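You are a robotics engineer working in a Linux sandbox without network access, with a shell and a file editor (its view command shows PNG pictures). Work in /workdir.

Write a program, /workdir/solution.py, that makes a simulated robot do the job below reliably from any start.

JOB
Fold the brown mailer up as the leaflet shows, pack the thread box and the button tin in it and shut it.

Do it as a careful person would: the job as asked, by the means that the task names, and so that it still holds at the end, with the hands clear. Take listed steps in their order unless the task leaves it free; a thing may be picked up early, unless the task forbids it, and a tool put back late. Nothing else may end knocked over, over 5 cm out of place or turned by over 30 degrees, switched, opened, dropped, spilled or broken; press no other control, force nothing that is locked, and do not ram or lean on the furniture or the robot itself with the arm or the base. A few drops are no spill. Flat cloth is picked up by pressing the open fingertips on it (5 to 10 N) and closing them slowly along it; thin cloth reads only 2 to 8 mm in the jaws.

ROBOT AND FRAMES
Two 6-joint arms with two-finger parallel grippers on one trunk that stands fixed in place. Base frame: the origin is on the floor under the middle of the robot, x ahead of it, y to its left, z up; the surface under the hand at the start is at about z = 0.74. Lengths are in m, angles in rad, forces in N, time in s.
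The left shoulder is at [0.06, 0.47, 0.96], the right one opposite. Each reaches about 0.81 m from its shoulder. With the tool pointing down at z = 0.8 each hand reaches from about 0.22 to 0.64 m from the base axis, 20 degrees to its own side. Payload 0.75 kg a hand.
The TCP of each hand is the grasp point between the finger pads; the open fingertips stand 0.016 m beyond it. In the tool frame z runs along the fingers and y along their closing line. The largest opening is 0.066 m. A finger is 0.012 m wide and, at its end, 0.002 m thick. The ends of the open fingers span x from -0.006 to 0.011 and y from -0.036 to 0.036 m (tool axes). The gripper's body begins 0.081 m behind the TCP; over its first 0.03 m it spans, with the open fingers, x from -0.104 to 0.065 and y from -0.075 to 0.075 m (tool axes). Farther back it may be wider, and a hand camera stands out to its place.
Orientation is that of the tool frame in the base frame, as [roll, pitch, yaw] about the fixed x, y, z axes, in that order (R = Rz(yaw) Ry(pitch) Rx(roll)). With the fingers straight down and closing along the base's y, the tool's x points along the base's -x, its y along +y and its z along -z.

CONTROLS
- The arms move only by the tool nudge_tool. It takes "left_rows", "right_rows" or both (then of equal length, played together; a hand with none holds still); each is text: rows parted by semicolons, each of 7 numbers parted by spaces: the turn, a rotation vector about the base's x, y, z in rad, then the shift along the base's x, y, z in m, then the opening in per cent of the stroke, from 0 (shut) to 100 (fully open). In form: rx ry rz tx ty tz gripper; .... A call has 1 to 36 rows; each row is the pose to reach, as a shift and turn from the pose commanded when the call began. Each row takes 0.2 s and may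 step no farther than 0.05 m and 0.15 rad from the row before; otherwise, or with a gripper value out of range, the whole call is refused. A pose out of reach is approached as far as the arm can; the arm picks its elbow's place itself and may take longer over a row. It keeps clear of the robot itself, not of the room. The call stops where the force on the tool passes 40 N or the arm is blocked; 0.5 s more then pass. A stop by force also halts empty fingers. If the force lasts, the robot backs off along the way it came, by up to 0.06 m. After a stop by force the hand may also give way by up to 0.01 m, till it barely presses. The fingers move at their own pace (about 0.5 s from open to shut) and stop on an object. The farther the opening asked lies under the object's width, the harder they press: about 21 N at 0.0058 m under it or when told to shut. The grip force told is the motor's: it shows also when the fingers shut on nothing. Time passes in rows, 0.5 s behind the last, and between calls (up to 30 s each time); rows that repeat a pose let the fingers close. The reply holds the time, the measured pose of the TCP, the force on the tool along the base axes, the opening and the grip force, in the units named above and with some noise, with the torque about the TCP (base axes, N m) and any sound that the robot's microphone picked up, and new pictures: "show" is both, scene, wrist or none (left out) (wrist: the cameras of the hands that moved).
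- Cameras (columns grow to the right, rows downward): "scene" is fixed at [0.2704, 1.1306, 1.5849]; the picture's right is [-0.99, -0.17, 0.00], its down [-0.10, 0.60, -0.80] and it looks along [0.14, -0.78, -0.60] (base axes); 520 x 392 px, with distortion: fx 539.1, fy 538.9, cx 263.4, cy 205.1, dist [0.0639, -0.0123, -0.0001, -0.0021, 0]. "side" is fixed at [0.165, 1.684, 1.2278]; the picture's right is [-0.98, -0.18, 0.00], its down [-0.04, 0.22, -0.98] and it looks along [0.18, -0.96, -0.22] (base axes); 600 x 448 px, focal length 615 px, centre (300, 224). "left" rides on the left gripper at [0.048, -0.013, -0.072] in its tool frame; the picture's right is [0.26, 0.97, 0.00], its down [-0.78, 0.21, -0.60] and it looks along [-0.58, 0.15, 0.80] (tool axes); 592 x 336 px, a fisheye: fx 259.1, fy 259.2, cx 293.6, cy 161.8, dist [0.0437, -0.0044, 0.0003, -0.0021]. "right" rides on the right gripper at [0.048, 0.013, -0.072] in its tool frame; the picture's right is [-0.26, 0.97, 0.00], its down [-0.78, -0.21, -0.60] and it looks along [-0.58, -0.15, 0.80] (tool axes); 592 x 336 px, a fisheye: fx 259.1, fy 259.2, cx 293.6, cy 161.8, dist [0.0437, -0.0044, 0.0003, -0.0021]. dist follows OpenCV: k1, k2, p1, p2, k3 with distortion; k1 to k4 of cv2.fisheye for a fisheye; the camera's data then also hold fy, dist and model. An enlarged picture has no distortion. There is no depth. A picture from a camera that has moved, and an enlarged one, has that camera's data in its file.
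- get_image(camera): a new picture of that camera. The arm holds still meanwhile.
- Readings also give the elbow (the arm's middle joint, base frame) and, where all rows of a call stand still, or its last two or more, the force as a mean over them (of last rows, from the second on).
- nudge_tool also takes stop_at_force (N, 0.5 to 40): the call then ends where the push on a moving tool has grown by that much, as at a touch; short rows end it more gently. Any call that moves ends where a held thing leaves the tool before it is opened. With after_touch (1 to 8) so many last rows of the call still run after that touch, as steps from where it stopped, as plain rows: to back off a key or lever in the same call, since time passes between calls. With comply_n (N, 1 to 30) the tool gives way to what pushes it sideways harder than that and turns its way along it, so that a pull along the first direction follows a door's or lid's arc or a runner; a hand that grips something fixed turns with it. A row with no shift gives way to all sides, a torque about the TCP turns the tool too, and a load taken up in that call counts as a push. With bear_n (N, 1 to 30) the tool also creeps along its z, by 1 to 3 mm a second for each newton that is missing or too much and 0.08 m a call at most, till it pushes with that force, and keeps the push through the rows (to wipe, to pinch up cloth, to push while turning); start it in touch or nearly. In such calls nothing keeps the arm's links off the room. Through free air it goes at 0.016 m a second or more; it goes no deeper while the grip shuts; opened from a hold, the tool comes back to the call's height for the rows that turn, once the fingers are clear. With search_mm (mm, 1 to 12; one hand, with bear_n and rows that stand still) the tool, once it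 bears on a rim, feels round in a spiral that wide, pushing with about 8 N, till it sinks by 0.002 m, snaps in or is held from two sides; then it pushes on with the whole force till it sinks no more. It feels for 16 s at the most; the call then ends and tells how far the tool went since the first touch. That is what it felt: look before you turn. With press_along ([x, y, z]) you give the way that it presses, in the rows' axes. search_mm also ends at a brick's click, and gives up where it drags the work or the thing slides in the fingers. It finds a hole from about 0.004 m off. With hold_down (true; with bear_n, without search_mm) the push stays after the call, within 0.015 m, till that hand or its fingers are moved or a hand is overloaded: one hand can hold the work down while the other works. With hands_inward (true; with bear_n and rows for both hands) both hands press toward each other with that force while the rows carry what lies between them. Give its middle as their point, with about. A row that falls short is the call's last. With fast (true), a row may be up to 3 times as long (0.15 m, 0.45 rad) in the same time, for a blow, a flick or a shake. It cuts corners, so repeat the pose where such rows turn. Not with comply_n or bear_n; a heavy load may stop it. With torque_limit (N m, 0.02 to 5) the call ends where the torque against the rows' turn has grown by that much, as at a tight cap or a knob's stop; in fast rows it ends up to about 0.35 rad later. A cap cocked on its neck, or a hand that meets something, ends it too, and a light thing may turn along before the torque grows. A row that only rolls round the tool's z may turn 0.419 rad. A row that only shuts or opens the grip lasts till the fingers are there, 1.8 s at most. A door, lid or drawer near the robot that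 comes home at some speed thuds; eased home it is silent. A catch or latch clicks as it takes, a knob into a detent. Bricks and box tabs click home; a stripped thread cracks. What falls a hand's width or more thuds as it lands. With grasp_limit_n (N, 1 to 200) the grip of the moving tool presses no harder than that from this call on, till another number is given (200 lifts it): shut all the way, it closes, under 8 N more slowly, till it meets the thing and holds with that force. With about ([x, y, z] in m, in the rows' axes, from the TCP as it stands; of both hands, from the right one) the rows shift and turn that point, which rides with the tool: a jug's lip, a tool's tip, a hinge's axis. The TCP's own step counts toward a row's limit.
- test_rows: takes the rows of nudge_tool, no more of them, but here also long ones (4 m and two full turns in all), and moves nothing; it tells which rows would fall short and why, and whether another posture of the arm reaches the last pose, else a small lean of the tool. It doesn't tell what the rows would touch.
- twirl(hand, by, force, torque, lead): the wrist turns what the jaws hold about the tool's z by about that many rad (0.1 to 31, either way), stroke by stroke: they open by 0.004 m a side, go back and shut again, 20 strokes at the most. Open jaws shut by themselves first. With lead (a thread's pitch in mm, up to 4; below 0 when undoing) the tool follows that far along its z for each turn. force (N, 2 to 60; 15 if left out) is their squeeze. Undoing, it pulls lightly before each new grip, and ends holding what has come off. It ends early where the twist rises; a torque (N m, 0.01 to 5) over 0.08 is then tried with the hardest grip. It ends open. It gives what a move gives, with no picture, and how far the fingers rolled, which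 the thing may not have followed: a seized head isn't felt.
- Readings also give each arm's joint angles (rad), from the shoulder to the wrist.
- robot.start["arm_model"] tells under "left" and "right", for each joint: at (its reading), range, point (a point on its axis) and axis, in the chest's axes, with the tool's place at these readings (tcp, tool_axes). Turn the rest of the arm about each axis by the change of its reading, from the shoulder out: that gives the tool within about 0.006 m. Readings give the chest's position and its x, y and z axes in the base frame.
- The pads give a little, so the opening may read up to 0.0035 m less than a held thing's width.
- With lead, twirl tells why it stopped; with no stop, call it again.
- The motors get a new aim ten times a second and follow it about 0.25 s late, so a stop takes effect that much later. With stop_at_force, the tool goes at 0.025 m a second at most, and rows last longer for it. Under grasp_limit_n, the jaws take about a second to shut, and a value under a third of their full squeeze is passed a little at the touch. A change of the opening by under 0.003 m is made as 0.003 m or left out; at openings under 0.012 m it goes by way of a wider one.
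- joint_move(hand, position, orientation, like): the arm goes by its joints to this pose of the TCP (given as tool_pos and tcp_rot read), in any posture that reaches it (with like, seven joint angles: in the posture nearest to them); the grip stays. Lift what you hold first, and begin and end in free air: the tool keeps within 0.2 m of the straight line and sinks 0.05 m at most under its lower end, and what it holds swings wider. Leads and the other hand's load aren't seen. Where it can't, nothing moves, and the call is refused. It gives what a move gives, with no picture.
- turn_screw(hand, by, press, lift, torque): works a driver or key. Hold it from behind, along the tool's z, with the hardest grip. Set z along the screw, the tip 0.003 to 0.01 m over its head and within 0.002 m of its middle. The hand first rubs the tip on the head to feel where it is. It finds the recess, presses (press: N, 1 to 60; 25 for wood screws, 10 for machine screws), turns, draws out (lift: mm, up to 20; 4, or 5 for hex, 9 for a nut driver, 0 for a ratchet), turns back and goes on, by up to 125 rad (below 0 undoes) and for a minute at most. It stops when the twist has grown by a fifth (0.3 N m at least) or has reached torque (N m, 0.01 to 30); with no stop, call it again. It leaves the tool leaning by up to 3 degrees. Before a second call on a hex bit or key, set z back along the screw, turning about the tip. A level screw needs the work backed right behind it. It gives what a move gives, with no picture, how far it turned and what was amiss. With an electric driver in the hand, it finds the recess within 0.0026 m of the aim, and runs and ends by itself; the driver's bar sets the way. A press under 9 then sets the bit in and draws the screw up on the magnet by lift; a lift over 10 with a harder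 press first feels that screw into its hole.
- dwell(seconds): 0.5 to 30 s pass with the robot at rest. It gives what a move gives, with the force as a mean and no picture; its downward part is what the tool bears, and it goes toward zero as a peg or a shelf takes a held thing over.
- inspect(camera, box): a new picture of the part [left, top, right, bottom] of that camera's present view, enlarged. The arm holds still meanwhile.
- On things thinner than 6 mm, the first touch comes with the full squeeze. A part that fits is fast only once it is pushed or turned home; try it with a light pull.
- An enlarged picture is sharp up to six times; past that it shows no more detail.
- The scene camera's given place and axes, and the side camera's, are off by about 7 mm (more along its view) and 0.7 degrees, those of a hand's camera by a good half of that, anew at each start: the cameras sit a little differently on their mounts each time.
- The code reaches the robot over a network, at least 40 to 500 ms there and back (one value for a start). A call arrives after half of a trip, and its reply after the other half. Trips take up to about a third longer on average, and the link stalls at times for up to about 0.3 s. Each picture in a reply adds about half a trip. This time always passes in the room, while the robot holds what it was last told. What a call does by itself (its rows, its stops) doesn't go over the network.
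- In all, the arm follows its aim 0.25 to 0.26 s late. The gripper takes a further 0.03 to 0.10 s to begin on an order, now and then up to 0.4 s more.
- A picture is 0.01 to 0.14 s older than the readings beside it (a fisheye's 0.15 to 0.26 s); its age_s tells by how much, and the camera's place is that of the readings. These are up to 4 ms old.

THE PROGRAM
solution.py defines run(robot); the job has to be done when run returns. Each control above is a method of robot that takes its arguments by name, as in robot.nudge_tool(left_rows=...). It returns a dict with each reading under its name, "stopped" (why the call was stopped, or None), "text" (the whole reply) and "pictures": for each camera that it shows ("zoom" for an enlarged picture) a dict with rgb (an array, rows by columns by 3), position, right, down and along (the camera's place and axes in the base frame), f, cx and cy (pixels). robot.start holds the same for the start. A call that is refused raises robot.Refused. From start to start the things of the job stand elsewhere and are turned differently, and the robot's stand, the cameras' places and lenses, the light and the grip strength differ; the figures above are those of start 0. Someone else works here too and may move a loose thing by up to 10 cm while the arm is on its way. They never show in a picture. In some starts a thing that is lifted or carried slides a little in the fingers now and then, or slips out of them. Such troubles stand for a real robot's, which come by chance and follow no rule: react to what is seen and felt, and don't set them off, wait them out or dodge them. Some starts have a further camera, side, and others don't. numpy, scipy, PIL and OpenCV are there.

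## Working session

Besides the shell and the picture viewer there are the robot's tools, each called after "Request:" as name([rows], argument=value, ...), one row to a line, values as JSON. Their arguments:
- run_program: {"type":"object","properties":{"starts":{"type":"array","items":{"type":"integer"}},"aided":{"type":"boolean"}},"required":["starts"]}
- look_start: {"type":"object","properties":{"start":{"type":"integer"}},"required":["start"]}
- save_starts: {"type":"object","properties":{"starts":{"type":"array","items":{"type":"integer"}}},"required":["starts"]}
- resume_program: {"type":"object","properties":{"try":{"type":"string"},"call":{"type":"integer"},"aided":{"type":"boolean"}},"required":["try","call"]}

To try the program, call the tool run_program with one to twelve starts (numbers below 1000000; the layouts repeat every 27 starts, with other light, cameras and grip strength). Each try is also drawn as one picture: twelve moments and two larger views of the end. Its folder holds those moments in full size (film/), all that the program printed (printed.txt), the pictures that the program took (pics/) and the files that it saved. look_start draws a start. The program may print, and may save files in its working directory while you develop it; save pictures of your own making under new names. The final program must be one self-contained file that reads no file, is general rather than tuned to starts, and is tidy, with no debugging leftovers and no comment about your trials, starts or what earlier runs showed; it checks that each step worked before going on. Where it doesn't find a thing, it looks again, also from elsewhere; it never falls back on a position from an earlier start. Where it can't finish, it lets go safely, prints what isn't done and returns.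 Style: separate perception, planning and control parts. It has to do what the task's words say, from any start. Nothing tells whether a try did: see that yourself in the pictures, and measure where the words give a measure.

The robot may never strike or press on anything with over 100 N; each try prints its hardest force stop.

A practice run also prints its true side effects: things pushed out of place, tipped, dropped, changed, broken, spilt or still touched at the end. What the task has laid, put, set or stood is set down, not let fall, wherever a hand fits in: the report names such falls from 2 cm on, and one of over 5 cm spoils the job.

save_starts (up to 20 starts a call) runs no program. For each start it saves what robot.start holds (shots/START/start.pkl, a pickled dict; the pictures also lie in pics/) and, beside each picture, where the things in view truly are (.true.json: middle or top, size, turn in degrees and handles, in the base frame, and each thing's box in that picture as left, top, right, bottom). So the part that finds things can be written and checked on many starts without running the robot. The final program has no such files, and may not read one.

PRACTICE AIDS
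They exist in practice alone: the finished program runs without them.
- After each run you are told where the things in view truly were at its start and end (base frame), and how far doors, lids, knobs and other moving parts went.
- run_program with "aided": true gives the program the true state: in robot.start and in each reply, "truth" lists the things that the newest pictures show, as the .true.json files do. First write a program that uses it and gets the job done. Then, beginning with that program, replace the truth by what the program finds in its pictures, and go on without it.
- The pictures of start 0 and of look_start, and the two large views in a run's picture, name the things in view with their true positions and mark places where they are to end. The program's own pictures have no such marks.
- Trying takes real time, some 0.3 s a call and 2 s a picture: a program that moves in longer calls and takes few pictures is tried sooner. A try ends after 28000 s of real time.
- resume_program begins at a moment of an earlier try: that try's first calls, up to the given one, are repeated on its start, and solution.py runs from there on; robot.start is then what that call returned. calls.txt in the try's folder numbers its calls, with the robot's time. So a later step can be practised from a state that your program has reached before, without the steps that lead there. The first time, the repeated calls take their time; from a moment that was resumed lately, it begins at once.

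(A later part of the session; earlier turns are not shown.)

View /workdir/v/a.png

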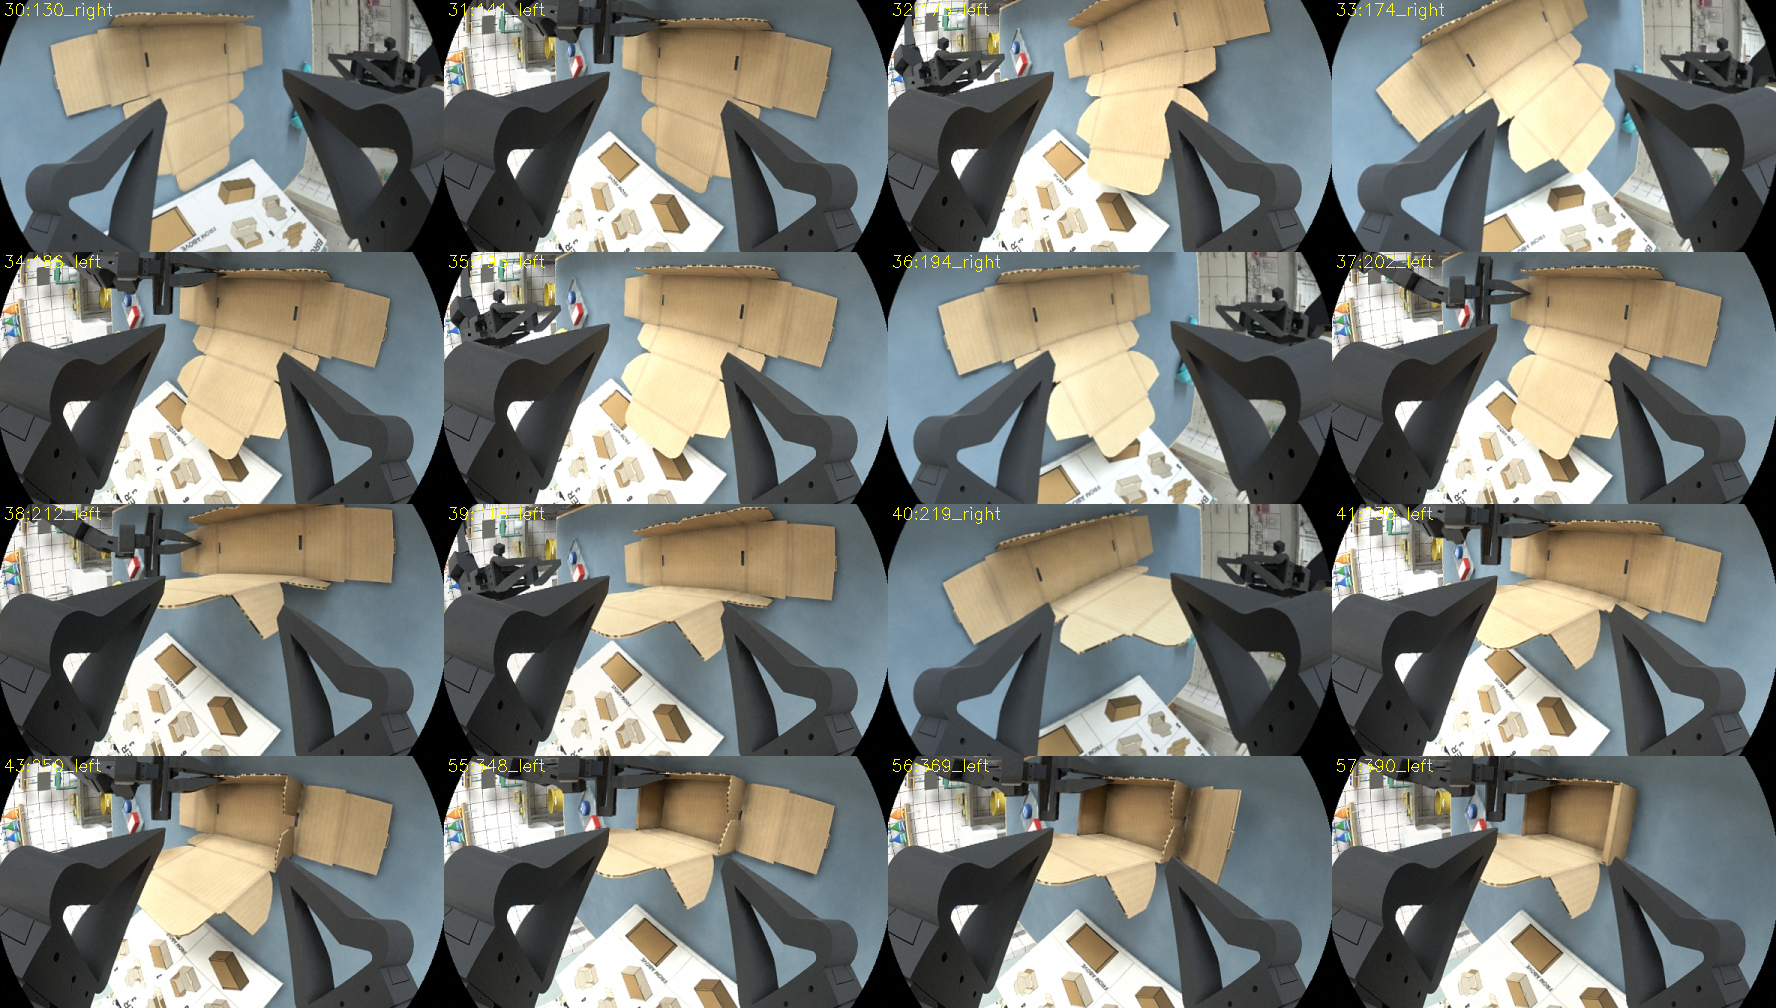

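```bash
cd /workdir && sed -n 128,172p runs/090_start856/calls.txt | tr '\n' ';'; echo; echo; sed -n 120,160p runs/090_start862/calls.txt | tr '\n' ';'; echo; ls runs/090_start856/film; cat dev.py; cat build.py; cat exp.py
```

```text
128 262.6 s nudge_tool;129 264.1 s nudge_tool;130 265.4 s nudge_tool;131 266.7 s nudge_tool;132 271.0 s nudge_tool;133 272.2 s joint_move;134 273.4 s joint_move;135 274.5 s nudge_tool;136 276.0 s nudge_tool;137 277.5 s nudge_tool;138 278.8 s nudge_tool;139 280.3 s nudge_tool;140 283.6 s nudge_tool;141 290.4 s nudge_tool;142 290.8 s get_image;143 291.4 s get_image;144 296.9 s nudge_tool;145 297.9 s nudge_tool;146 299.0 s nudge_tool;147 300.9 s nudge_tool;148 303.6 s nudge_tool;149 305.8 s nudge_tool;150 306.9 s nudge_tool;151 308.2 s nudge_tool;152 309.5 s nudge_tool;153 310.6 s nudge_tool;154 311.0 s get_image;155 312.6 s nudge_tool;156 314.2 s nudge_tool;157 315.7 s nudge_tool;158 316.9 s nudge_tool;159 320.8 s nudge_tool;160 321.1 s get_image;161 321.7 s get_image;162 326.3 s nudge_tool;163 328.0 s nudge_tool;164 329.5 s nudge_tool;165 330.8 s nudge_tool;166 332.1 s nudge_tool;167 333.2 s nudge_tool;168 333.6 s get_image;169 336.9 s nudge_tool;170 342.2 s nudge_tool;171 344.1 s nudge_tool;172 345.4 s nudge_tool;

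120 196.8 s nudge_tool;121 199.0 s nudge_tool;122 200.7 s nudge_tool;123 201.7 s nudge_tool;124 202.5 s nudge_tool;125 204.3 s nudge_tool;126 205.6 s nudge_tool;127 209.8 s nudge_tool;128 211.2 s nudge_tool;129 212.0 s nudge_tool;130 213.2 s nudge_tool;131 214.2 s nudge_tool;132 215.1 s nudge_tool;133 219.1 s nudge_tool;134 223.7 s dwell;135 227.3 s nudge_tool;136 229.1 s nudge_tool;137 229.2 s get_image;138 231.0 s nudge_tool;139 232.2 s nudge_tool;140 233.0 s nudge_tool;141 239.6 s nudge_tool;142 239.6 s get_image;143 239.8 s get_image;144 243.9 s nudge_tool;145 245.3 s nudge_tool;146 246.4 s nudge_tool;147 247.4 s nudge_tool;148 248.4 s nudge_tool;149 249.2 s nudge_tool;150 249.3 s get_image;151 252.2 s nudge_tool;152 257.2 s nudge_tool;153 258.9 s nudge_tool;154 259.9 s nudge_tool;155 262.4 s dwell;156 268.0 s dwell;157 272.2 s nudge_tool;158 275.8 s nudge_tool;159 275.8 s get_image;160 277.4 s nudge_tool;
00_0s.png
01_48s.png
02_97s.png
03_165s.png
04_265s.png
05_408s.png
06_564s.png
07_734s.png
08_837s.png
09_1037s.png
10_1285s.png
11_1519s.png

# ---- development harness
import pickle, zlib, base64, json, traceback
np.set_printoptions(precision=1, suppress=True, linewidth=200)
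class Spy:
    def __init__(s, robot, calls=0): s._r=robot; s.start=robot.start; s.Refused=robot.Refused; s.calls=calls; s.log=[]; s.obs=[]; s.truth={}; s.arms=None; s.t=0; s._t(robot.start)
    def _t(s,r):
        s.t=r.get('t',s.t)
        for t in r.get('truth',[]): s.truth[t['name'].replace('brown mailer ','')]=dict(t,call=s.calls)
    def __getattr__(s,n):
        f=getattr(s._r,n)
        def g(**kw):
            r=f(**kw); s.calls+=1; s._t(r)
            e=dict(call=s.calls,fn=n,kw={k:v for k,v in kw.items() if not k.endswith('rows')},moved=[k[:-5] for k in kw if k.endswith('rows')],r={k:v for k,v in r.items() if k!='pictures'},
                   where=[(x.name,x.lineno) for x in traceback.extract_stack()[-8:-1]])
            if s.arms:
                e['hands']={k:dict(aim=h.aim.copy(),cmd=h.command.copy(),heading=h.heading.copy(),trim=h.trim.copy(),offsets=h.offsets.copy(),mount=h.mount.copy(),joints=h.joints.copy(),grip=h.grip) for k,h in s.arms.hands.items()}
                e['frame']=s.job.mailer.frame
            s.log.append(e)
            if r.get('heard'): say('  [%d] heard %s'%(s.calls,r['heard']))
            if r.get('stopped'): say('  [%d] %s'%(s.calls,'(left tool)' if 'left the tool' in r['stopped'] else r['stopped'][11:70]))
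            return r
        return g
LOG=[]
def say(*a): LOG.append(' '.join(map(str,a)))
def checkpoint(job,name):
    A=job.arms; sp=A.robot; r=A.reply; A.robot=A.reply=None
    class P(pickle.Pickler):
        def reducer_override(s,o):
            if isinstance(o,type) and o.__name__ in CLASSES: return str,('@'+o.__name__,)
            if type(o).__name__ in CLASSES and not isinstance(o,type): return dict,(),None,None,iter([('@',type(o).__name__)]+list(o.__dict__.items()))
            return NotImplemented
    with open(f'ck_{name}.pkl','wb') as f: P(f).dump((sp.calls,job))
    A.robot,A.reply=sp,r
CLASSES=('Job','Arms','Hand','Kinematics','Mailer','Good','Skills')
def loadobj(o,seen=None):
    seen={} if seen is None else seen
    if isinstance(o,(dict,list)) and id(o) in seen: return seen[id(o)]
    if isinstance(o,dict) and '@' in o:
        x=seen[id(o)]=object.__new__(globals()[o['@']]); x.__dict__.update({k:loadobj(v,seen) for k,v in o.items() if k!='@'}); return x
    if isinstance(o,dict): x=seen[id(o)]={}; x.update({k:loadobj(v,seen) for k,v in o.items()}); return x
    if isinstance(o,list): return [loadobj(v,seen) for v in o]
    return o
def begin(robot):
    if STATE:
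        calls,o=pickle.loads(zlib.decompress(base64.b64decode(STATE))); job=loadobj(o); sp=Spy(robot,calls); job.arms.robot=sp
    else:
        sp=Spy(robot); job=Job(sp); job.cams={c:{k:v for k,v in d.items() if k!='rgb'} for c,d in robot.start['pictures'].items() if c in('scene','side')}; job.at=0
    sp.arms=job.arms; sp.job=job; return job
def sh(k): return ''.join(w[0] for w in k.split()).upper() if ' ' in k else k
TN={n:n+' wall' for n in('front','back','left outer','right outer','left inner','right inner')}
TN.update({'left top':'left wall top','right top':'right wall top','left wing':'left lid wing','right wing':'right lid wing','tuck':'tuck flap'})
def fing(job,hand,tag=''):
    Mi=inverse(job.mailer.frame); w=hand.width/2+.0003
    f=lambda T:' '.join('(%.0f %.0f %.0f)'%tuple(p) for p in apply(Mi@T,[[0,w,0],[0,-w,0]] if w>.002 else [[0,0,0]])*1000)
    say(' ',hand.side[0],tag,f(hand.tip),'miss (%.0f %.0f %.0f)'%tuple(Mi[:3,:3]@(hand.tip-hand.goal)[:3,3]*1000),'w%.1f'%(hand.width*1000),'F(%.0f %.0f %.0f)'%tuple(Mi[:3,:3]@hand.force))
def zoom(job,c,half=.24,at=(0,0,.05)):
    p=Picture(dict(job.cams[c],rgb=np.zeros((4,4,3)))); P=apply(job.mailer.frame,at); px=p.project(P); r=p.focal[0]*half/np.linalg.norm(P-p.frame[:3,3])
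    W,H=(520,392) if c=='scene' else (600,448)
    b=[int(max(0,px[0]-r)),int(max(0,px[1]-r*.75)),int(min(W,px[0]+r)),int(min(H,px[1]+r*.75))]
    return job.arms.robot.inspect(camera=c,box=b)['pictures']['zoom']
def fresh(job,c0): return {k:t for k,t in job.arms.robot.truth.items() if t['call']>c0}
def angles_of(T): return {n:T[TN.get(n,n)]['now'] for n in PANELS if TN.get(n,n) in T}
def line(T,only=None):
    m=T.get('brown mailer')
    return ('(%.0f %.0f %.0f y%.0f t%.0f) '%(*np.array(m['centre'])*1000,m['yaw']+90,m['tilt']) if m else '(?) ')+' '.join('%s=%.0f'%(sh(n),a) for n,a in angles_of(T).items() if (only is None and abs(a)>2) or (only and only(n,a)))
def snap(job,cams=('side','scene'),half=.17,at=(0,0,.05),tag=''):
    c0=job.arms.robot.calls
    for c in cams:
        if c in job.cams: zoom(job,c,half,at)
    say('  S[%d]'%job.arms.robot.calls,tag,line(fresh(job,c0)))
def jpeg(a): return cv2.imencode('.png',np.asarray(a,np.uint8))[1].tobytes()
look0=Arms.look
def look(self,hand):
    name=hand.side
    raw={}; P=Picture.__init__
    def init(s,data,frame=None): raw.update(data); P(s,data,frame)
    Picture.__init__=init
    try: p=look0(self,hand)
    finally: Picture.__init__=P
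    p.raw=dict(raw,rgb=jpeg(raw['rgb']),name=name); return p
Arms.look=look
def record(job,pictures,kind,changed,T):
    sp=job.arms.robot
    sp.obs.append(dict(call=sp.calls,kind=kind,changed=changed,step=job.at,frame=job.mailer.frame.copy(),angles=dict(job.mailer.angles),fixed=set(job.mailer.fixed),truth=T,holder=job.holder and job.holder.side,
        pics=[(p.raw,p.frame) for p in pictures],hands={k:(h.joints.copy(),h.width,h.offsets) for k,h in job.arms.hands.items()}))
def since(job,n):
    sp=job.arms.robot; return fresh(job,[e['call'] for e in sp.log if e['fn']=='get_image'][-n]-1)
measure0,note0,recover0,track0,locate0=Job.measure,Job.note,Job.recover,track,locate
LAST={}
def track(*a): LAST['t']=track0(*a); return LAST['t']
def measure(job,pictures,changed,enough):
    sp=job.arms.robot; T=since(job,len(pictures)); record(job,pictures,'mailer',changed,T); old=dict(job.mailer.angles)
    ok=measure0(job,pictures,changed,enough); m,q=LAST['t']; t=T.get('brown mailer'); A=angles_of(T); yaw=np.degrees(rotvec(m.frame[:3,:3])[2]); few=len(changed)<9
    say(' O[%d] q%.2f (%.0f %.0f y%.0f)'%(sp.calls,q,*m.frame[:2,3]*1000,yaw),'d(%.0f %.0f %.0f)'%(*(m.frame[:2,3]-t['centre'][:2])*1000,yaw-t['yaw']-90) if t else '','t%.0f'%t['tilt'] if t and t['tilt']>2 else '',
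        ' '.join('%s=%.0f/%s'%(sh(n),a,'%.0f'%A[n] if n in A else '?') for n,a in m.angles.items() if (few and n in changed) or abs(a-old[n])>4 or abs(a-A.get(n,a))>5))
    return ok
def note(job,good,pictures):
    ok=q=note0(job,good,pictures); T=since(job,len(pictures)); record(job,pictures,'good',good.name,T); t=T.get(good.name); f=good.frame
    say(' G[%d]'%job.arms.robot.calls,good.name,'q%.2f'%q,'' if good.frame is None else 'uv(%.0f %.0f)'%tuple(job.place_in_mailer(good)[:2]),
        '' if t is None else 'z%.0f t%.0f'%(t['centre'][2]*1000,t['tilt']),'' if t is None or f is None else 'd(%.0f %.0f %.0f)'%(*(f[:2,3]-t['centre'][:2])*1000,0 if good.round else (np.degrees(rotvec(f[:3,:3])[2])-t['yaw']+90)%180-90))
    return ok
def trouble(e): return '%s %s'%(str(e)[:90],' '.join('%s:%d'%(f.name,f.lineno) for f in traceback.extract_tb(e.__traceback__)[1:] if f.name not in('play','move','follow','line')))
def recover(job,changed):
    import sys; e=sys._getframe(1).f_locals.get('trouble'); say(' RECOVER[%d]'%job.arms.robot.calls,trouble(e) if isinstance(e,Exception) else e)
    if STRICT: raise RuntimeError('strict')
    recover0(job,changed)
STRICT=False
Job.measure,Job.note,Job.recover=measure,note,recover
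read0=Hand.read
def read(s,r): read0(s,r); s.force=np.array(r[s.side+'_ft_force'])
Hand.read=read
Skills.wing_scale=dict.fromkeys(SIDES,1.); Hand.anchored=True; Mailer.fixed=set()
def tell(n):
    f=getattr(Skills,n)
    def g(s,*a,**k): say('  >',n,'[%d]'%s.arms.robot.calls); return f(s,*a,**k)
    setattr(Skills,n,g)
for n in ('catch_side','hold_ear','loosen_side','lay_wing_back','drag','put_back'): tell(n)
def go(job,last=99):
    if job.places is None: job.survey(); job.observe()
    S=job.steps()
    for k,s in enumerate(S):
        if job.at<=k<=last:
            job.at=k; checkpoint(job,'%02d'%k); say('#%d [%d] t%.0f %s'%(k,job.arms.robot.calls,job.arms.robot.t,s[0])); job.carry_out(s); job.at=k+1
    if last==99: job.clear_hands()
def run(robot):
    job=begin(robot); out='DONE'
    try: experiment(job)
    except Exception as e: out='FAILURE %s %s'%(type(e).__name__,trouble(e)); say(out)
    checkpoint(job,'end'); pickle.dump(job.arms.robot.log,open('log.pkl','wb')); pickle.dump(job.arms.robot.obs,open('obs.pkl','wb'))
    open('say.txt','w').write('\n'.join(LOG)+'\n'); print('step',job.at,out[:200])
import sys,glob,zlib,base64,pickle
# build.py final | build.py exp.py [checkpoint.pkl] [-t (truth in place of perception)]
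true='-t' in sys.argv; a=[x for x in sys.argv if x!='-t']
src='\n\n\n'.join(open(f).read().strip('\n') for f in sorted(glob.glob('src/*.py')))+'\n'
if a[1]!='final':
    st=''
    if len(a)>2:
        b=open(a[2],'rb').read(); st=base64.b64encode(zlib.compress(b)).decode(); print('resume at call',pickle.loads(b)[0])
    src+='\nTRUE=%r\nSTATE=%r\n'%(true,st)+open('dev.py').read()+open(a[1]).read()
compile(src,'solution.py','exec')
open('solution.py','w').write(src.rstrip()+'\n')
def experiment(job): go(job)
```

```bash
cd /workdir && cat > probe.py <<'E'
import numpy as np
def run(robot):
    s = robot.start
    print(s.get('stopped'), '|', s['text'][:900])
    T = {}
    for r in (robot.inspect(camera='scene', box=[150, 80, 370, 245]), robot.get_image(camera='left'), robot.get_image(camera='right')):
        for t in r.get('truth', []): T[t['name'].replace('brown mailer ', '')] = t
    m = T.get('brown mailer'); print(m and (m['centre'], m['yaw'], m['tilt']), {k: round(t['now']) for k, t in T.items() if 'now' in t and abs(t['now']) > 2})
E
cp probe.py solution.py
```

```text
(no output)
```

Request:
resume_program(try="090_start856", call=132, aided=true)

```text
start 856: the program ran to its end; ended at 273 s after 3 calls; force stops 1, the hardest at 40 N; side effects: parcel is still touched; parcel lid is still touched; picture: runs/091_start856/film.png
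truly, at the start (base frame, m): brown mailer middle [0.311, 0.051, 0.741], turned -98.0 degrees; thread box middle [0.447, -0.294, 0.753], turned -50.0 degrees; brown mailer inside top [0.315, 0.05, 0.743], turned -98.0 degrees; button tin middle [0.386, -0.353, 0.752], turned -36.0 degrees; brown mailer back wall middle [0.392, 0.039, 0.741], turned to -0.0 degrees (shut 90.0, open 0.0); brown mailer right back ear middle [0.375, -0.067, 0.741], turned to 0.0 degrees (shut 90.0, open 0.0); brown mailer right outer wall middle [0.295, -0.066, 0.741], turned to -0.0 degrees (shut 90.0, open 0.0); goods tray middle [0.418, -0.322, 0.746], turned -46.0 degrees; brown mailer lid middle [0.47, 0.028, 0.741], turned to -0.0 degrees (shut 90.0, open 0.0); brown mailer front wall middle [0.231, 0.062, 0.741], turned to 0.0 degrees (shut 90.0, open 0.0); brown mailer right wall top middle [0.29, -0.099, 0.741], turned to -0.0 degrees (shut 90.0, open 0.0); brown mailer left back ear middle [0.405, 0.146, 0.741], turned to 0.0 degrees (shut 90.0, open 0.0); brown mailer right lid wing middle [0.457, -0.069, 0.741], turned to 0.0 degrees (shut 90.0, open 0.0); brown mailer left outer wall middle [0.328, 0.167, 0.741], turned to -0.0 degrees (shut 90.0, open 0.0); brown mailer right front ear middle [0.218, -0.045, 0.741], turned to -0.0 degrees (shut 90.0, open 0.0); brown mailer right inner wall middle [0.286, -0.13, 0.741], turned to -0.0 degrees (shut 90.0, open 0.0)
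truly, at the end (base frame, m): brown mailer middle [0.354, 0.201, 0.744], turned -83.0 degrees; thread box middle [0.447, -0.294, 0.753], turned -50.0 degrees; brown mailer inside top [0.358, 0.202, 0.746], turned -83.0 degrees; button tin middle [0.386, -0.353, 0.752], turned -36.0 degrees; brown mailer left lid wing middle [0.439, 0.308, 0.846], turned to 9.8 degrees (shut 90.0, open 0.0); brown mailer right outer wall middle [0.369, 0.084, 0.741], turned to 1.8 degrees (shut 90.0, open 0.0); brown mailer right back ear middle [0.432, 0.102, 0.765], turned to 0.3 degrees (shut 90.0, open 0.0); brown mailer right wall top middle [0.373, 0.052, 0.742], turned to 0.4 degrees (shut 90.0, open 0.0); brown mailer right front ear middle [0.312, 0.087, 0.769], turned to -6.5 degrees (shut 90.0, open 0.0); brown mailer lid middle [0.455, 0.211, 0.841], turned to 3.6 degrees (shut 90.0, open 0.0); brown mailer left back ear middle [0.404, 0.315, 0.772], turned to 0.0 degrees (shut 90.0, open 0.0); brown mailer back wall middle [0.419, 0.209, 0.77], turned to 61.0 degrees (shut 90.0, open 0.0); brown mailer front wall middle [0.301, 0.193, 0.773], turned to 85.5 degrees (shut 90.0, open 0.0); brown mailer right inner wall middle [0.378, 0.02, 0.742], turned to 0.1 degrees (shut 90.0, open 0.0); brown mailer tuck flap middle [0.487, 0.214, 0.909], turned to 0.0 degrees (shut 90.0, open 0.0); brown mailer right lid wing middle [0.467, 0.114, 0.838], turned to 1.0 degrees (shut 90.0, open 0.0)
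truly, parts that move: brown mailer back wall turns from 90 (shut) to 0 (open) degrees: -0 at the start, -0 to 62.4 on the way, 61 at the end; brown mailer right back ear turns from 90 (shut) to 0 (open) degrees: 0 at the start, 0 to 1.6 on the way, 0.3 at the end; brown mailer right outer wall turns from 90 (shut) to 0 (open) degrees: -0 at the start, -0 to 5.3 on the way, 1.8 at the end; brown mailer lid turns from 90 (shut) to 0 (open) degrees: -0 at the start, -0 to 3.6 on the way, 3.6 at the end; brown mailer front wall turns from 90 (shut) to 0 (open) degrees: 0 at the start, 0 to 145 on the way, 85.5 at the end; brown mailer right wall top turns from 90 (shut) to 0 (open) degrees: -0 at the start, -0 to 0.5 on the way, 0.4 at the end; brown mailer left back ear turns from 90 (shut) to 0 (open) degrees: 0 at the start, 0 to 0 on the way, 0 at the end; brown mailer right lid wing turns from 90 (shut) to 0 (open) degrees: 0 at the start, 0 to 1 on the way, 1 at the end
stopped in row 17 (right hand): the force on the tool passed its limit at 40 N (the readings are from after the stop); the commanded pose is now the measured one | t: 271.0
left_tool_pos: [0.4122, 0.2785, 0.8525]
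left_tcp_rot: [-2.574, 0.797, 2.221]
left_ft_force: [-2.8, 2.4, 2.7]
left_torque: [-0.09, 0.08, -0.16]
left_gripper_width: 0.0659
left_grip_force: 0.4
left_joint angles: [0.084, 0.436, 0.0, 2.04, 1.154, 1.084, -1.888]
left_elbow: [0.2398, 0.455, 1.2068]
right_tool_pos: [0.3742, 0.1285, 0.7526]
right_tcp_rot: [-2.459, -0.19, -0.293]
right_ft_force: [-2.2, -3.4, 1.1]
right_torque: [0.16, -0.11, 0.03]
right_gripper_width: 0.0
right_grip_force: 2.2
right_joint angles: [1.096, 1.045, 0.0, 1.065, -0.101, 0.33, -1.735]
right_elbow: [0.1919, -0.2131, 1.0593]
left joints allow a turn about the tool's z of: [1.047, -4.887]
chest position: [0.0, 0.0001, 0.96]
chest axes: [[1.0, 0.0, 0.0], [0.0, 1.0, 0.0], [0.0, 0.0, 1.0]]
stops so far: 1, the hardest at 40 N
stopped in row 17 (right hand): the force on the tool passed its limit at 40 N (the readings 
([0.354, 0.201, 0.744], -83.0, 2) {'left lid wing': 10, 'right front ear': -6, 'lid': 4, 'back wall': 61, 'front wall': 86}
```

Request:
resume_program(try="090_start856", call=141, aided=true)

```text
start 856: the program ran to its end; ended at 292 s after 3 calls; force stops 1, the hardest at 40 N; side effects: none; picture: runs/092_start856/film.png
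truly, at the start (base frame, m): brown mailer middle [0.311, 0.051, 0.741], turned -98.0 degrees; thread box middle [0.447, -0.294, 0.753], turned -50.0 degrees; brown mailer inside top [0.315, 0.05, 0.743], turned -98.0 degrees; button tin middle [0.386, -0.353, 0.752], turned -36.0 degrees; brown mailer back wall middle [0.392, 0.039, 0.741], turned to -0.0 degrees (shut 90.0, open 0.0); brown mailer right back ear middle [0.375, -0.067, 0.741], turned to 0.0 degrees (shut 90.0, open 0.0); brown mailer right outer wall middle [0.295, -0.066, 0.741], turned to -0.0 degrees (shut 90.0, open 0.0); goods tray middle [0.418, -0.322, 0.746], turned -46.0 degrees; brown mailer lid middle [0.47, 0.028, 0.741], turned to -0.0 degrees (shut 90.0, open 0.0); brown mailer front wall middle [0.231, 0.062, 0.741], turned to 0.0 degrees (shut 90.0, open 0.0); brown mailer right wall top middle [0.29, -0.099, 0.741], turned to -0.0 degrees (shut 90.0, open 0.0); brown mailer left back ear middle [0.405, 0.146, 0.741], turned to 0.0 degrees (shut 90.0, open 0.0); brown mailer right lid wing middle [0.457, -0.069, 0.741], turned to 0.0 degrees (shut 90.0, open 0.0); brown mailer left outer wall middle [0.328, 0.167, 0.741], turned to -0.0 degrees (shut 90.0, open 0.0); brown mailer right front ear middle [0.218, -0.045, 0.741], turned to -0.0 degrees (shut 90.0, open 0.0); brown mailer right inner wall middle [0.286, -0.13, 0.741], turned to -0.0 degrees (shut 90.0, open 0.0)
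truly, at the end (base frame, m): brown mailer middle [0.331, 0.191, 0.742], turned -69.0 degrees; thread box middle [0.447, -0.294, 0.753], turned -50.0 degrees; brown mailer inside top [0.335, 0.192, 0.743], turned -69.0 degrees; button tin middle [0.386, -0.353, 0.752], turned -36.0 degrees; brown mailer left lid wing middle [0.431, 0.334, 0.8], turned to 9.7 degrees (shut 90.0, open 0.0); brown mailer right front ear middle [0.316, 0.071, 0.769], turned to -6.6 degrees (shut 90.0, open 0.0); brown mailer tuck flap middle [0.528, 0.265, 0.835], turned to 0.0 degrees (shut 90.0, open 0.0); brown mailer left back ear middle [0.364, 0.318, 0.756], turned to 0.0 degrees (shut 90.0, open 0.0); brown mailer lid middle [0.467, 0.242, 0.797], turned to 0.5 degrees (shut 90.0, open 0.0); brown mailer right lid wing middle [0.502, 0.15, 0.797], turned to 1.0 degrees (shut 90.0, open 0.0); brown mailer right back ear middle [0.44, 0.117, 0.756], turned to 0.3 degrees (shut 90.0, open 0.0); brown mailer right wall top middle [0.385, 0.05, 0.742], turned to 0.4 degrees (shut 90.0, open 0.0); brown mailer right outer wall middle [0.373, 0.081, 0.742], turned to 0.4 degrees (shut 90.0, open 0.0); brown mailer right inner wall middle [0.396, 0.02, 0.743], turned to 0.1 degrees (shut 90.0, open 0.0); brown mailer front wall middle [0.281, 0.172, 0.771], turned to 84.6 degrees (shut 90.0, open 0.0); brown mailer back wall middle [0.404, 0.218, 0.756], turned to 30.2 degrees (shut 90.0, open 0.0)
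truly, parts that move: brown mailer back wall turns from 90 (shut) to 0 (open) degrees: -0 at the start, -0 to 62.4 on the way, 30.2 at the end; brown mailer right back ear turns from 90 (shut) to 0 (open) degrees: 0 at the start, 0 to 0.3 on the way, 0.3 at the end; brown mailer right outer wall turns from 90 (shut) to 0 (open) degrees: -0 at the start, -0 to 1.6 on the way, 0.4 at the end; brown mailer lid turns from 90 (shut) to 0 (open) degrees: -0 at the start, -0 to 3.6 on the way, 0.5 at the end; brown mailer front wall turns from 90 (shut) to 0 (open) degrees: 0 at the start, 0 to 85.5 on the way, 84.6 at the end; brown mailer right wall top turns from 90 (shut) to 0 (open) degrees: -0 at the start, -0 to 0.4 on the way, 0.4 at the end; brown mailer left back ear turns from 90 (shut) to 0 (open) degrees: 0 at the start, 0 to 0 on the way, 0 at the end; brown mailer right lid wing turns from 90 (shut) to 0 (open) degrees: 0 at the start, 0 to 1 on the way, 1 at the end
None | t: 290.4
left_tool_pos: [0.385, 0.3477, 0.9606]
left_tcp_rot: [-2.328, -0.089, 2.867]
left_ft_force: [2.1, 1.1, -4.4]
left_torque: [-0.03, -0.14, 0.14]
left_gripper_width: 0.0659
left_grip_force: 0.0
left_joint angles: [-0.037, 0.188, 0.0, 1.892, 0.742, 1.482, -0.508]
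left_elbow: [0.1738, 0.474, 1.2438]
right_tool_pos: [0.3804, 0.0682, 0.9482]
right_tcp_rot: [2.375, -0.059, -2.841]
right_ft_force: [2.5, 3.1, -4.4]
right_torque: [0.02, -0.22, -0.17]
right_gripper_width: 0.0659
right_grip_force: 0.0
right_joint angles: [0.836, 0.782, 0.0, 0.922, 0.744, 1.152, 0.346]
right_elbow: [0.2299, -0.2821, 1.1313]
right joints allow a turn about the tool's z of: [2.618, -3.316]
chest position: [0.0, 0.0001, 0.96]
chest axes: [[1.0, 0.0, 0.0], [0.0, 1.0, 0.0], [0.0, 0.0, 1.0]]
stops so far: 1, the hardest at 40 N
([0.331, 0.191, 0.742], -69.0, 0) {'left lid wing': 10, 'right front ear': -7, 'front wall': 85, 'back wall': 30}
```

```bash
cd /workdir && cp solution_089.py solution.py && cat ev.py ob.py ed.py sy.py
```

```text
# ev.py TAG RUNPAT... : tracker on all stored observations -> ev_TAG.pkl ; ev.py -c TAG TAG compares
from trk import *
from multiprocessing import Pool
def one(d):
    out={}
    for k,o in enumerate(obs(d)):
        if o['kind']!='mailer': continue
        if d.endswith('269'): o['edge']=.311
        M=Mailer(o['frame'],{n:o['angles'][n] for n in CREASES},o.get('fixed',())); m,q=track(pics(o),M,o['changed']); t=o['truth'].get('brown mailer')
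        e=np.r_[(m.frame[:2,3]-t['centre'][:2])*1000,np.degrees(rotvec(m.frame[:3,:3])[2])-t['yaw']-90] if t else np.full(3,np.nan)
        A=angles_of(o['truth']); out[d[-12:],k]=dict(q=q,e=e,step=o['step'],n=len(o['pics']),a={n:(m.angles[n],a) for n,a in A.items() if n in o['changed']})
    med=np.nanmedian([v['e'] for v in out.values()],0)
    for v in out.values(): v['e']=v['e']-med
    return out
if sys.argv[1]=='-c':
    for tag in sys.argv[2:]:
        R=pickle.load(open('ev_%s.pkl'%tag,'rb')); q=np.array([v['q'] for v in R.values()]); E=np.abs([v['e'] for v in R.values()])
        print(tag,len(q),'q pct',np.round(100*np.percentile(q,[0,1,5,25,50])),'n<.72',(q<.72).sum(),'err50/95/max',np.nanpercentile(E,[50,95,100],axis=0).round(1).tolist())
        print('  angles:',' '.join('%s:%d %s=%.0f/%.0f'%(r[-3:],k,sh(n),a,b) for (r,k),v in R.items() for n,(a,b) in v['a'].items() if abs(a-b)>(5 if n in('front','back','lid') else 9) and v['q']>.55))
        print('  low:',' '.join('%s:%d#%d %.2f'%(r[-3:],k,v['step'],v['q']) for (r,k),v in R.items() if v['q']<.66))
else:
    R={}
    with Pool(2) as p:
        for o in p.map(one,[d for a in sys.argv[2:] for d in run_dirs(a)],1): R.update(o)
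    pickle.dump(R,open('ev_%s.pkl'%sys.argv[1],'wb'))
from load import *
def run_dirs(pat): return sorted(glob.glob('/workdir/runs/'+pat))
def obs(d):
    O=pickle.load(open(d+'/obs.pkl','rb')); edge=loadobj(pickle.load(open(d+'/ck_end.pkl','rb'))[1]).table_edge
    st={}; W={s:.066 for s in SIDES}
    for e in pickle.load(open(d+'/log.pkl','rb')):
        for s in SIDES: W[s]=e['r'].get(s+'_gripper_width',W[s])
        if e['fn']=='get_image' and e['kw']['camera']!='scene': st[e['call']]={s:(e['hands'][s]['joints'],W[s],e['hands'][s]['offsets']) for s in SIDES}
    for o in O: o['edge']=edge; o['states']=[st[c] for c in sorted(st) if c<=o['call']][-len(o['pics']):]
    return O
def raw_rgb(raw): return cv2.imdecode(np.frombuffer(raw['rgb'],np.uint8),1)
def pic(raw,frame): return Picture(dict(raw,rgb=raw_rgb(raw)),frame)
HH={s:Hand(s,shot(20)) for s in SIDES}
def pics(o):
    out=[]
    for (raw,fr),state in zip(o['pics'],o['states']):
        for k,(j,w,off) in state.items(): HH[k].joints,HH[k].width,HH[k].offsets=j,w,off
        p=pic(raw,fr); n=raw['name']; p.hide(HH[n].parts()[:2]+HH['left' if n=='right' else 'right'].parts()); out.append(p.cut_off(o.get('edge',0.)))
    return out
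def sub(p,*pairs):
    p='/workdir/'+p; s=open(p).read()
    for a,b in zip(pairs[::2],pairs[1::2]):
        assert s.count(a)==1,(p,a,s.count(a))
        s=s.replace(a,b)
    open(p,'w').write(s)
import sys,re,glob
a=sys.argv+[0,99]
if len(sys.argv)==3: a=sys.argv+[99]
for d in sorted(glob.glob('runs/'+a[1])):
    print('==',d[5:]); k=0
    for l in open(d+'/say.txt'):
        if l[0]=='#': k=int(l[1:].split()[0])
        l=re.sub(r' [LR][TI]=9\d/(8\d|9\d)','',l); l=re.sub(r' [LR][FB]E=(7[5-9]|8\d|9\d)/(8\d|9\d)','',l)
        if int(a[2])<=k<=int(a[3]) and '(left tool)' not in l: print(l.rstrip()[:170])
```

```bash
cd /workdir && sed -i "s/print(s.get('stopped'), '|', s\['text'\]\[:900\])/print(s['t'], s['left_tool_pos'])/" probe.py && cp probe.py solution.py; sed -n 168,180p runs/090_start856/calls.txt | tr '\n' ';'; grep -h -A7 "^#2 " runs/08[678]*/say.txt | grep -o "back=[0-9]*/[0-9?]* LW=[-0-9]*/[-0-9?]*" | sort | uniq -c | sort -k2 | tr '\n' ';'
```

```text
168 333.6 s get_image;169 336.9 s nudge_tool;170 342.2 s nudge_tool;171 344.1 s nudge_tool;172 345.4 s nudge_tool;173 348.3 s dwell;174 354.2 s dwell;175 358.5 s nudge_tool;176 362.6 s nudge_tool;177 363.0 s get_image;178 365.3 s nudge_tool;179 366.8 s nudge_tool;180 367.9 s nudge_tool;      1 back=42/41 LW=18/11;      1 back=42/41 LW=8/11;      1 back=43/42 LW=10/10;      1 back=43/42 LW=9/10;      1 back=44/42 LW=9/10;      1 back=44/43 LW=10/10;      1 back=44/43 LW=10/11;      1 back=44/43 LW=6/10;      1 back=44/43 LW=8/10;      1 back=44/44 LW=10/11;      1 back=44/44 LW=11/10;      1 back=45/43 LW=15/10;      1 back=45/43 LW=7/8;      1 back=45/44 LW=10/10;      3 back=45/44 LW=10/11;      1 back=45/44 LW=11/10;      1 back=45/44 LW=12/11;      1 back=45/44 LW=14/10;      1 back=45/44 LW=18/11;      1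 back=45/44 LW=8/8;      1 back=45/44 LW=8/9;      1 back=45/44 LW=8/?;      1 back=45/44 LW=9/10;      1 back=45/44 LW=9/11;      1 back=45/44 LW=9/?;      1 back=45/45 LW=12/10;      1 back=45/46 LW=11/11;      1 back=46/45 LW=-1/8;      1 back=46/45 LW=10/10;      1 back=46/45 LW=8/10;      1 back=46/45 LW=8/8;      1 back=46/45 LW=9/10;      1 back=46/45 LW=9/11;      1 back=46/46 LW=9/?;      1 back=47/46 LW=10/8;      1 back=48/47 LW=8/8;
```

Request:
resume_program(try="090_start856", call=169, aided=true)

```text
start 856: the program ran to its end; ended at 339 s after 3 calls; force stops 0; side effects: parcel right side is still touched; picture: runs/093_start856/film.png
truly, at the start (base frame, m): brown mailer middle [0.311, 0.051, 0.741], turned -98.0 degrees; thread box middle [0.447, -0.294, 0.753], turned -50.0 degrees; brown mailer inside top [0.315, 0.05, 0.743], turned -98.0 degrees; button tin middle [0.386, -0.353, 0.752], turned -36.0 degrees; brown mailer back wall middle [0.392, 0.039, 0.741], turned to -0.0 degrees (shut 90.0, open 0.0); brown mailer right back ear middle [0.375, -0.067, 0.741], turned to 0.0 degrees (shut 90.0, open 0.0); brown mailer right outer wall middle [0.295, -0.066, 0.741], turned to -0.0 degrees (shut 90.0, open 0.0); goods tray middle [0.418, -0.322, 0.746], turned -46.0 degrees; brown mailer lid middle [0.47, 0.028, 0.741], turned to -0.0 degrees (shut 90.0, open 0.0); brown mailer front wall middle [0.231, 0.062, 0.741], turned to 0.0 degrees (shut 90.0, open 0.0); brown mailer right wall top middle [0.29, -0.099, 0.741], turned to -0.0 degrees (shut 90.0, open 0.0); brown mailer left back ear middle [0.405, 0.146, 0.741], turned to 0.0 degrees (shut 90.0, open 0.0); brown mailer right lid wing middle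 [0.457, -0.069, 0.741], turned to 0.0 degrees (shut 90.0, open 0.0); brown mailer left outer wall middle [0.328, 0.167, 0.741], turned to -0.0 degrees (shut 90.0, open 0.0); brown mailer right front ear middle [0.218, -0.045, 0.741], turned to -0.0 degrees (shut 90.0, open 0.0); brown mailer right inner wall middle [0.286, -0.13, 0.741], turned to -0.0 degrees (shut 90.0, open 0.0)
truly, at the end (base frame, m): brown mailer middle [0.368, 0.212, 0.742], turned -89.0 degrees; thread box middle [0.447, -0.294, 0.753], turned -50.0 degrees; brown mailer inside top [0.372, 0.212, 0.743], turned -89.0 degrees; button tin middle [0.386, -0.353, 0.752], turned -36.0 degrees; brown mailer right wall top middle [0.372, 0.061, 0.741], turned to 0.4 degrees (shut 90.0, open 0.0); brown mailer right outer wall middle [0.371, 0.094, 0.741], turned to -0.0 degrees (shut 90.0, open 0.0); brown mailer right inner wall middle [0.372, 0.029, 0.742], turned to 0.0 degrees (shut 90.0, open 0.0); brown mailer right front ear middle [0.314, 0.103, 0.769], turned to -6.6 degrees (shut 90.0, open 0.0); brown mailer left lid wing middle [0.51, 0.313, 0.799], turned to 9.7 degrees (shut 90.0, open 0.0); brown mailer left back ear middle [0.442, 0.321, 0.755], turned to 0.0 degrees (shut 90.0, open 0.0); brown mailer right back ear middle [0.446, 0.106, 0.755], turned to 0.3 degrees (shut 90.0, open 0.0); brown mailer front wall middle [0.315, 0.211, 0.771], turned to 85.9 degrees (shut 90.0, open 0.0); brown mailer left wall top middle [0.365, 0.363, 0.742], turned to -0.0 degrees (shut 90.0, open 0.0); brown mailer left inner wall middle [0.364, 0.394, 0.742], turned to -0.0 degrees (shut 90.0, open 0.0); brown mailer left outer wall middle [0.365, 0.33, 0.742], turned to 0.0 degrees (shut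 90.0, open 0.0); brown mailer lid middle [0.514, 0.215, 0.795], turned to 0.3 degrees (shut 90.0, open 0.0)
truly, parts that move: brown mailer back wall turns from 90 (shut) to 0 (open) degrees: -0 at the start, -0 to 30.2 on the way, 29.5 at the end; brown mailer right back ear turns from 90 (shut) to 0 (open) degrees: 0 at the start, 0 to 0.3 on the way, 0.3 at the end; brown mailer right outer wall turns from 90 (shut) to 0 (open) degrees: -0 at the start, -0 to 0.9 on the way, -0 at the end; brown mailer lid turns from 90 (shut) to 0 (open) degrees: -0 at the start, -0 to 0.5 on the way, 0.3 at the end; brown mailer front wall turns from 90 (shut) to 0 (open) degrees: 0 at the start, 0 to 89.6 on the way, 85.9 at the end; brown mailer right wall top turns from 90 (shut) to 0 (open) degrees: -0 at the start, -0 to 0.4 on the way, 0.4 at the end; brown mailer left back ear turns from 90 (shut) to 0 (open) degrees: 0 at the start, 0 to 0 on the way, 0 at the end; brown mailer right lid wing turns from 90 (shut) to 0 (open) degrees: 0 at the start, 0 to 1 on the way, 1 at the end
336.9 [0.5101, 0.3757, 0.7857]
([0.368, 0.212, 0.742], -89.0, 0) {'right front ear': -7, 'left lid wing': 10, 'front wall': 86}
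```

Request:
resume_program(try="090_start856", call=170, aided=true)

```text
start 856: the program ran to its end; ended at 344 s after 3 calls; force stops 0; side effects: parcel right side is still touched; parcel left dust is still touched; picture: runs/094_start856/film.png
truly, at the start (base frame, m): brown mailer middle [0.311, 0.051, 0.741], turned -98.0 degrees; thread box middle [0.447, -0.294, 0.753], turned -50.0 degrees; brown mailer inside top [0.315, 0.05, 0.743], turned -98.0 degrees; button tin middle [0.386, -0.353, 0.752], turned -36.0 degrees; brown mailer back wall middle [0.392, 0.039, 0.741], turned to -0.0 degrees (shut 90.0, open 0.0); brown mailer right back ear middle [0.375, -0.067, 0.741], turned to 0.0 degrees (shut 90.0, open 0.0); brown mailer right outer wall middle [0.295, -0.066, 0.741], turned to -0.0 degrees (shut 90.0, open 0.0); goods tray middle [0.418, -0.322, 0.746], turned -46.0 degrees; brown mailer lid middle [0.47, 0.028, 0.741], turned to -0.0 degrees (shut 90.0, open 0.0); brown mailer front wall middle [0.231, 0.062, 0.741], turned to 0.0 degrees (shut 90.0, open 0.0); brown mailer right wall top middle [0.29, -0.099, 0.741], turned to -0.0 degrees (shut 90.0, open 0.0); brown mailer left back ear middle [0.405, 0.146, 0.741], turned to 0.0 degrees (shut 90.0, open 0.0); brown mailer right lid wing middle [0.457, -0.069, 0.741], turned to 0.0 degrees (shut 90.0, open 0.0); brown mailer left outer wall middle [0.328, 0.167, 0.741], turned to -0.0 degrees (shut 90.0, open 0.0); brown mailer right front ear middle [0.218, -0.045, 0.741], turned to -0.0 degrees (shut 90.0, open 0.0); brown mailer right inner wall middle [0.286, -0.13, 0.741], turned to -0.0 degrees (shut 90.0, open 0.0)
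truly, at the end (base frame, m): brown mailer middle [0.35, 0.211, 0.746], turned -83.0 degrees; thread box middle [0.447, -0.294, 0.753], turned -50.0 degrees; brown mailer inside top [0.354, 0.211, 0.748], turned -83.0 degrees; button tin middle [0.386, -0.353, 0.752], turned -36.0 degrees; brown mailer right wall top middle [0.368, 0.061, 0.742], turned to 1.4 degrees (shut 90.0, open 0.0); brown mailer right outer wall middle [0.364, 0.094, 0.741], turned to 3.1 degrees (shut 90.0, open 0.0); brown mailer right inner wall middle [0.372, 0.029, 0.742], turned to 0.0 degrees (shut 90.0, open 0.0); brown mailer left lid wing middle [0.332, 0.27, 0.842], turned to -121.6 degrees (shut 90.0, open 0.0); brown mailer right front ear middle [0.308, 0.096, 0.768], turned to -6.6 degrees (shut 90.0, open 0.0); brown mailer right back ear middle [0.397, 0.107, 0.763], turned to -4.0 degrees (shut 90.0, open 0.0); brown mailer back wall middle [0.382, 0.213, 0.769], turned to 131.3 degrees (shut 90.0, open 0.0); brown mailer right lid wing middle [0.339, 0.106, 0.82], turned to 1.0 degrees (shut 90.0, open 0.0); brown mailer left back ear middle [0.369, 0.32, 0.772], turned to 4.0 degrees (shut 90.0, open 0.0); brown mailer lid middle [0.328, 0.204, 0.825], turned to 5.1 degrees (shut 90.0, open 0.0); brown mailer left outer wall middle [0.336, 0.328, 0.751], turned to -2.6 degrees (shut 90.0, open 0.0); brown mailer front wall middle [0.297, 0.203, 0.775], turned to 85.9 degrees (shut 90.0, open 0.0)
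truly, parts that move: brown mailer back wall turns from 90 (shut) to 0 (open) degrees: -0 at the start, -0 to 131.3 on the way, 131.3 at the end; brown mailer right back ear turns from 90 (shut) to 0 (open) degrees: 0 at the start, -4 to 0.3 on the way, -4 at the end; brown mailer right outer wall turns from 90 (shut) to 0 (open) degrees: -0 at the start, -0 to 3.1 on the way, 3.1 at the end; brown mailer lid turns from 90 (shut) to 0 (open) degrees: -0 at the start, -0 to 5.2 on the way, 5.1 at the end; brown mailer front wall turns from 90 (shut) to 0 (open) degrees: 0 at the start, 0 to 86.7 on the way, 85.9 at the end; brown mailer right wall top turns from 90 (shut) to 0 (open) degrees: -0 at the start, -0 to 1.4 on the way, 1.4 at the end; brown mailer left back ear turns from 90 (shut) to 0 (open) degrees: 0 at the start, 0 to 4 on the way, 4 at the end; brown mailer right lid wing turns from 90 (shut) to 0 (open) degrees: 0 at the start, 0 to 1 on the way, 1 at the end
342.2 [0.3718, 0.2609, 0.8114]
([0.35, 0.211, 0.746], -83.0, 3) {'right outer wall': 3, 'left lid wing': -122, 'right front ear': -7, 'right back ear': -4, 'back wall': 131, 'left back ear': 4, 'lid': 5, 'left outer wall': -3, 'front wall': 86}
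```

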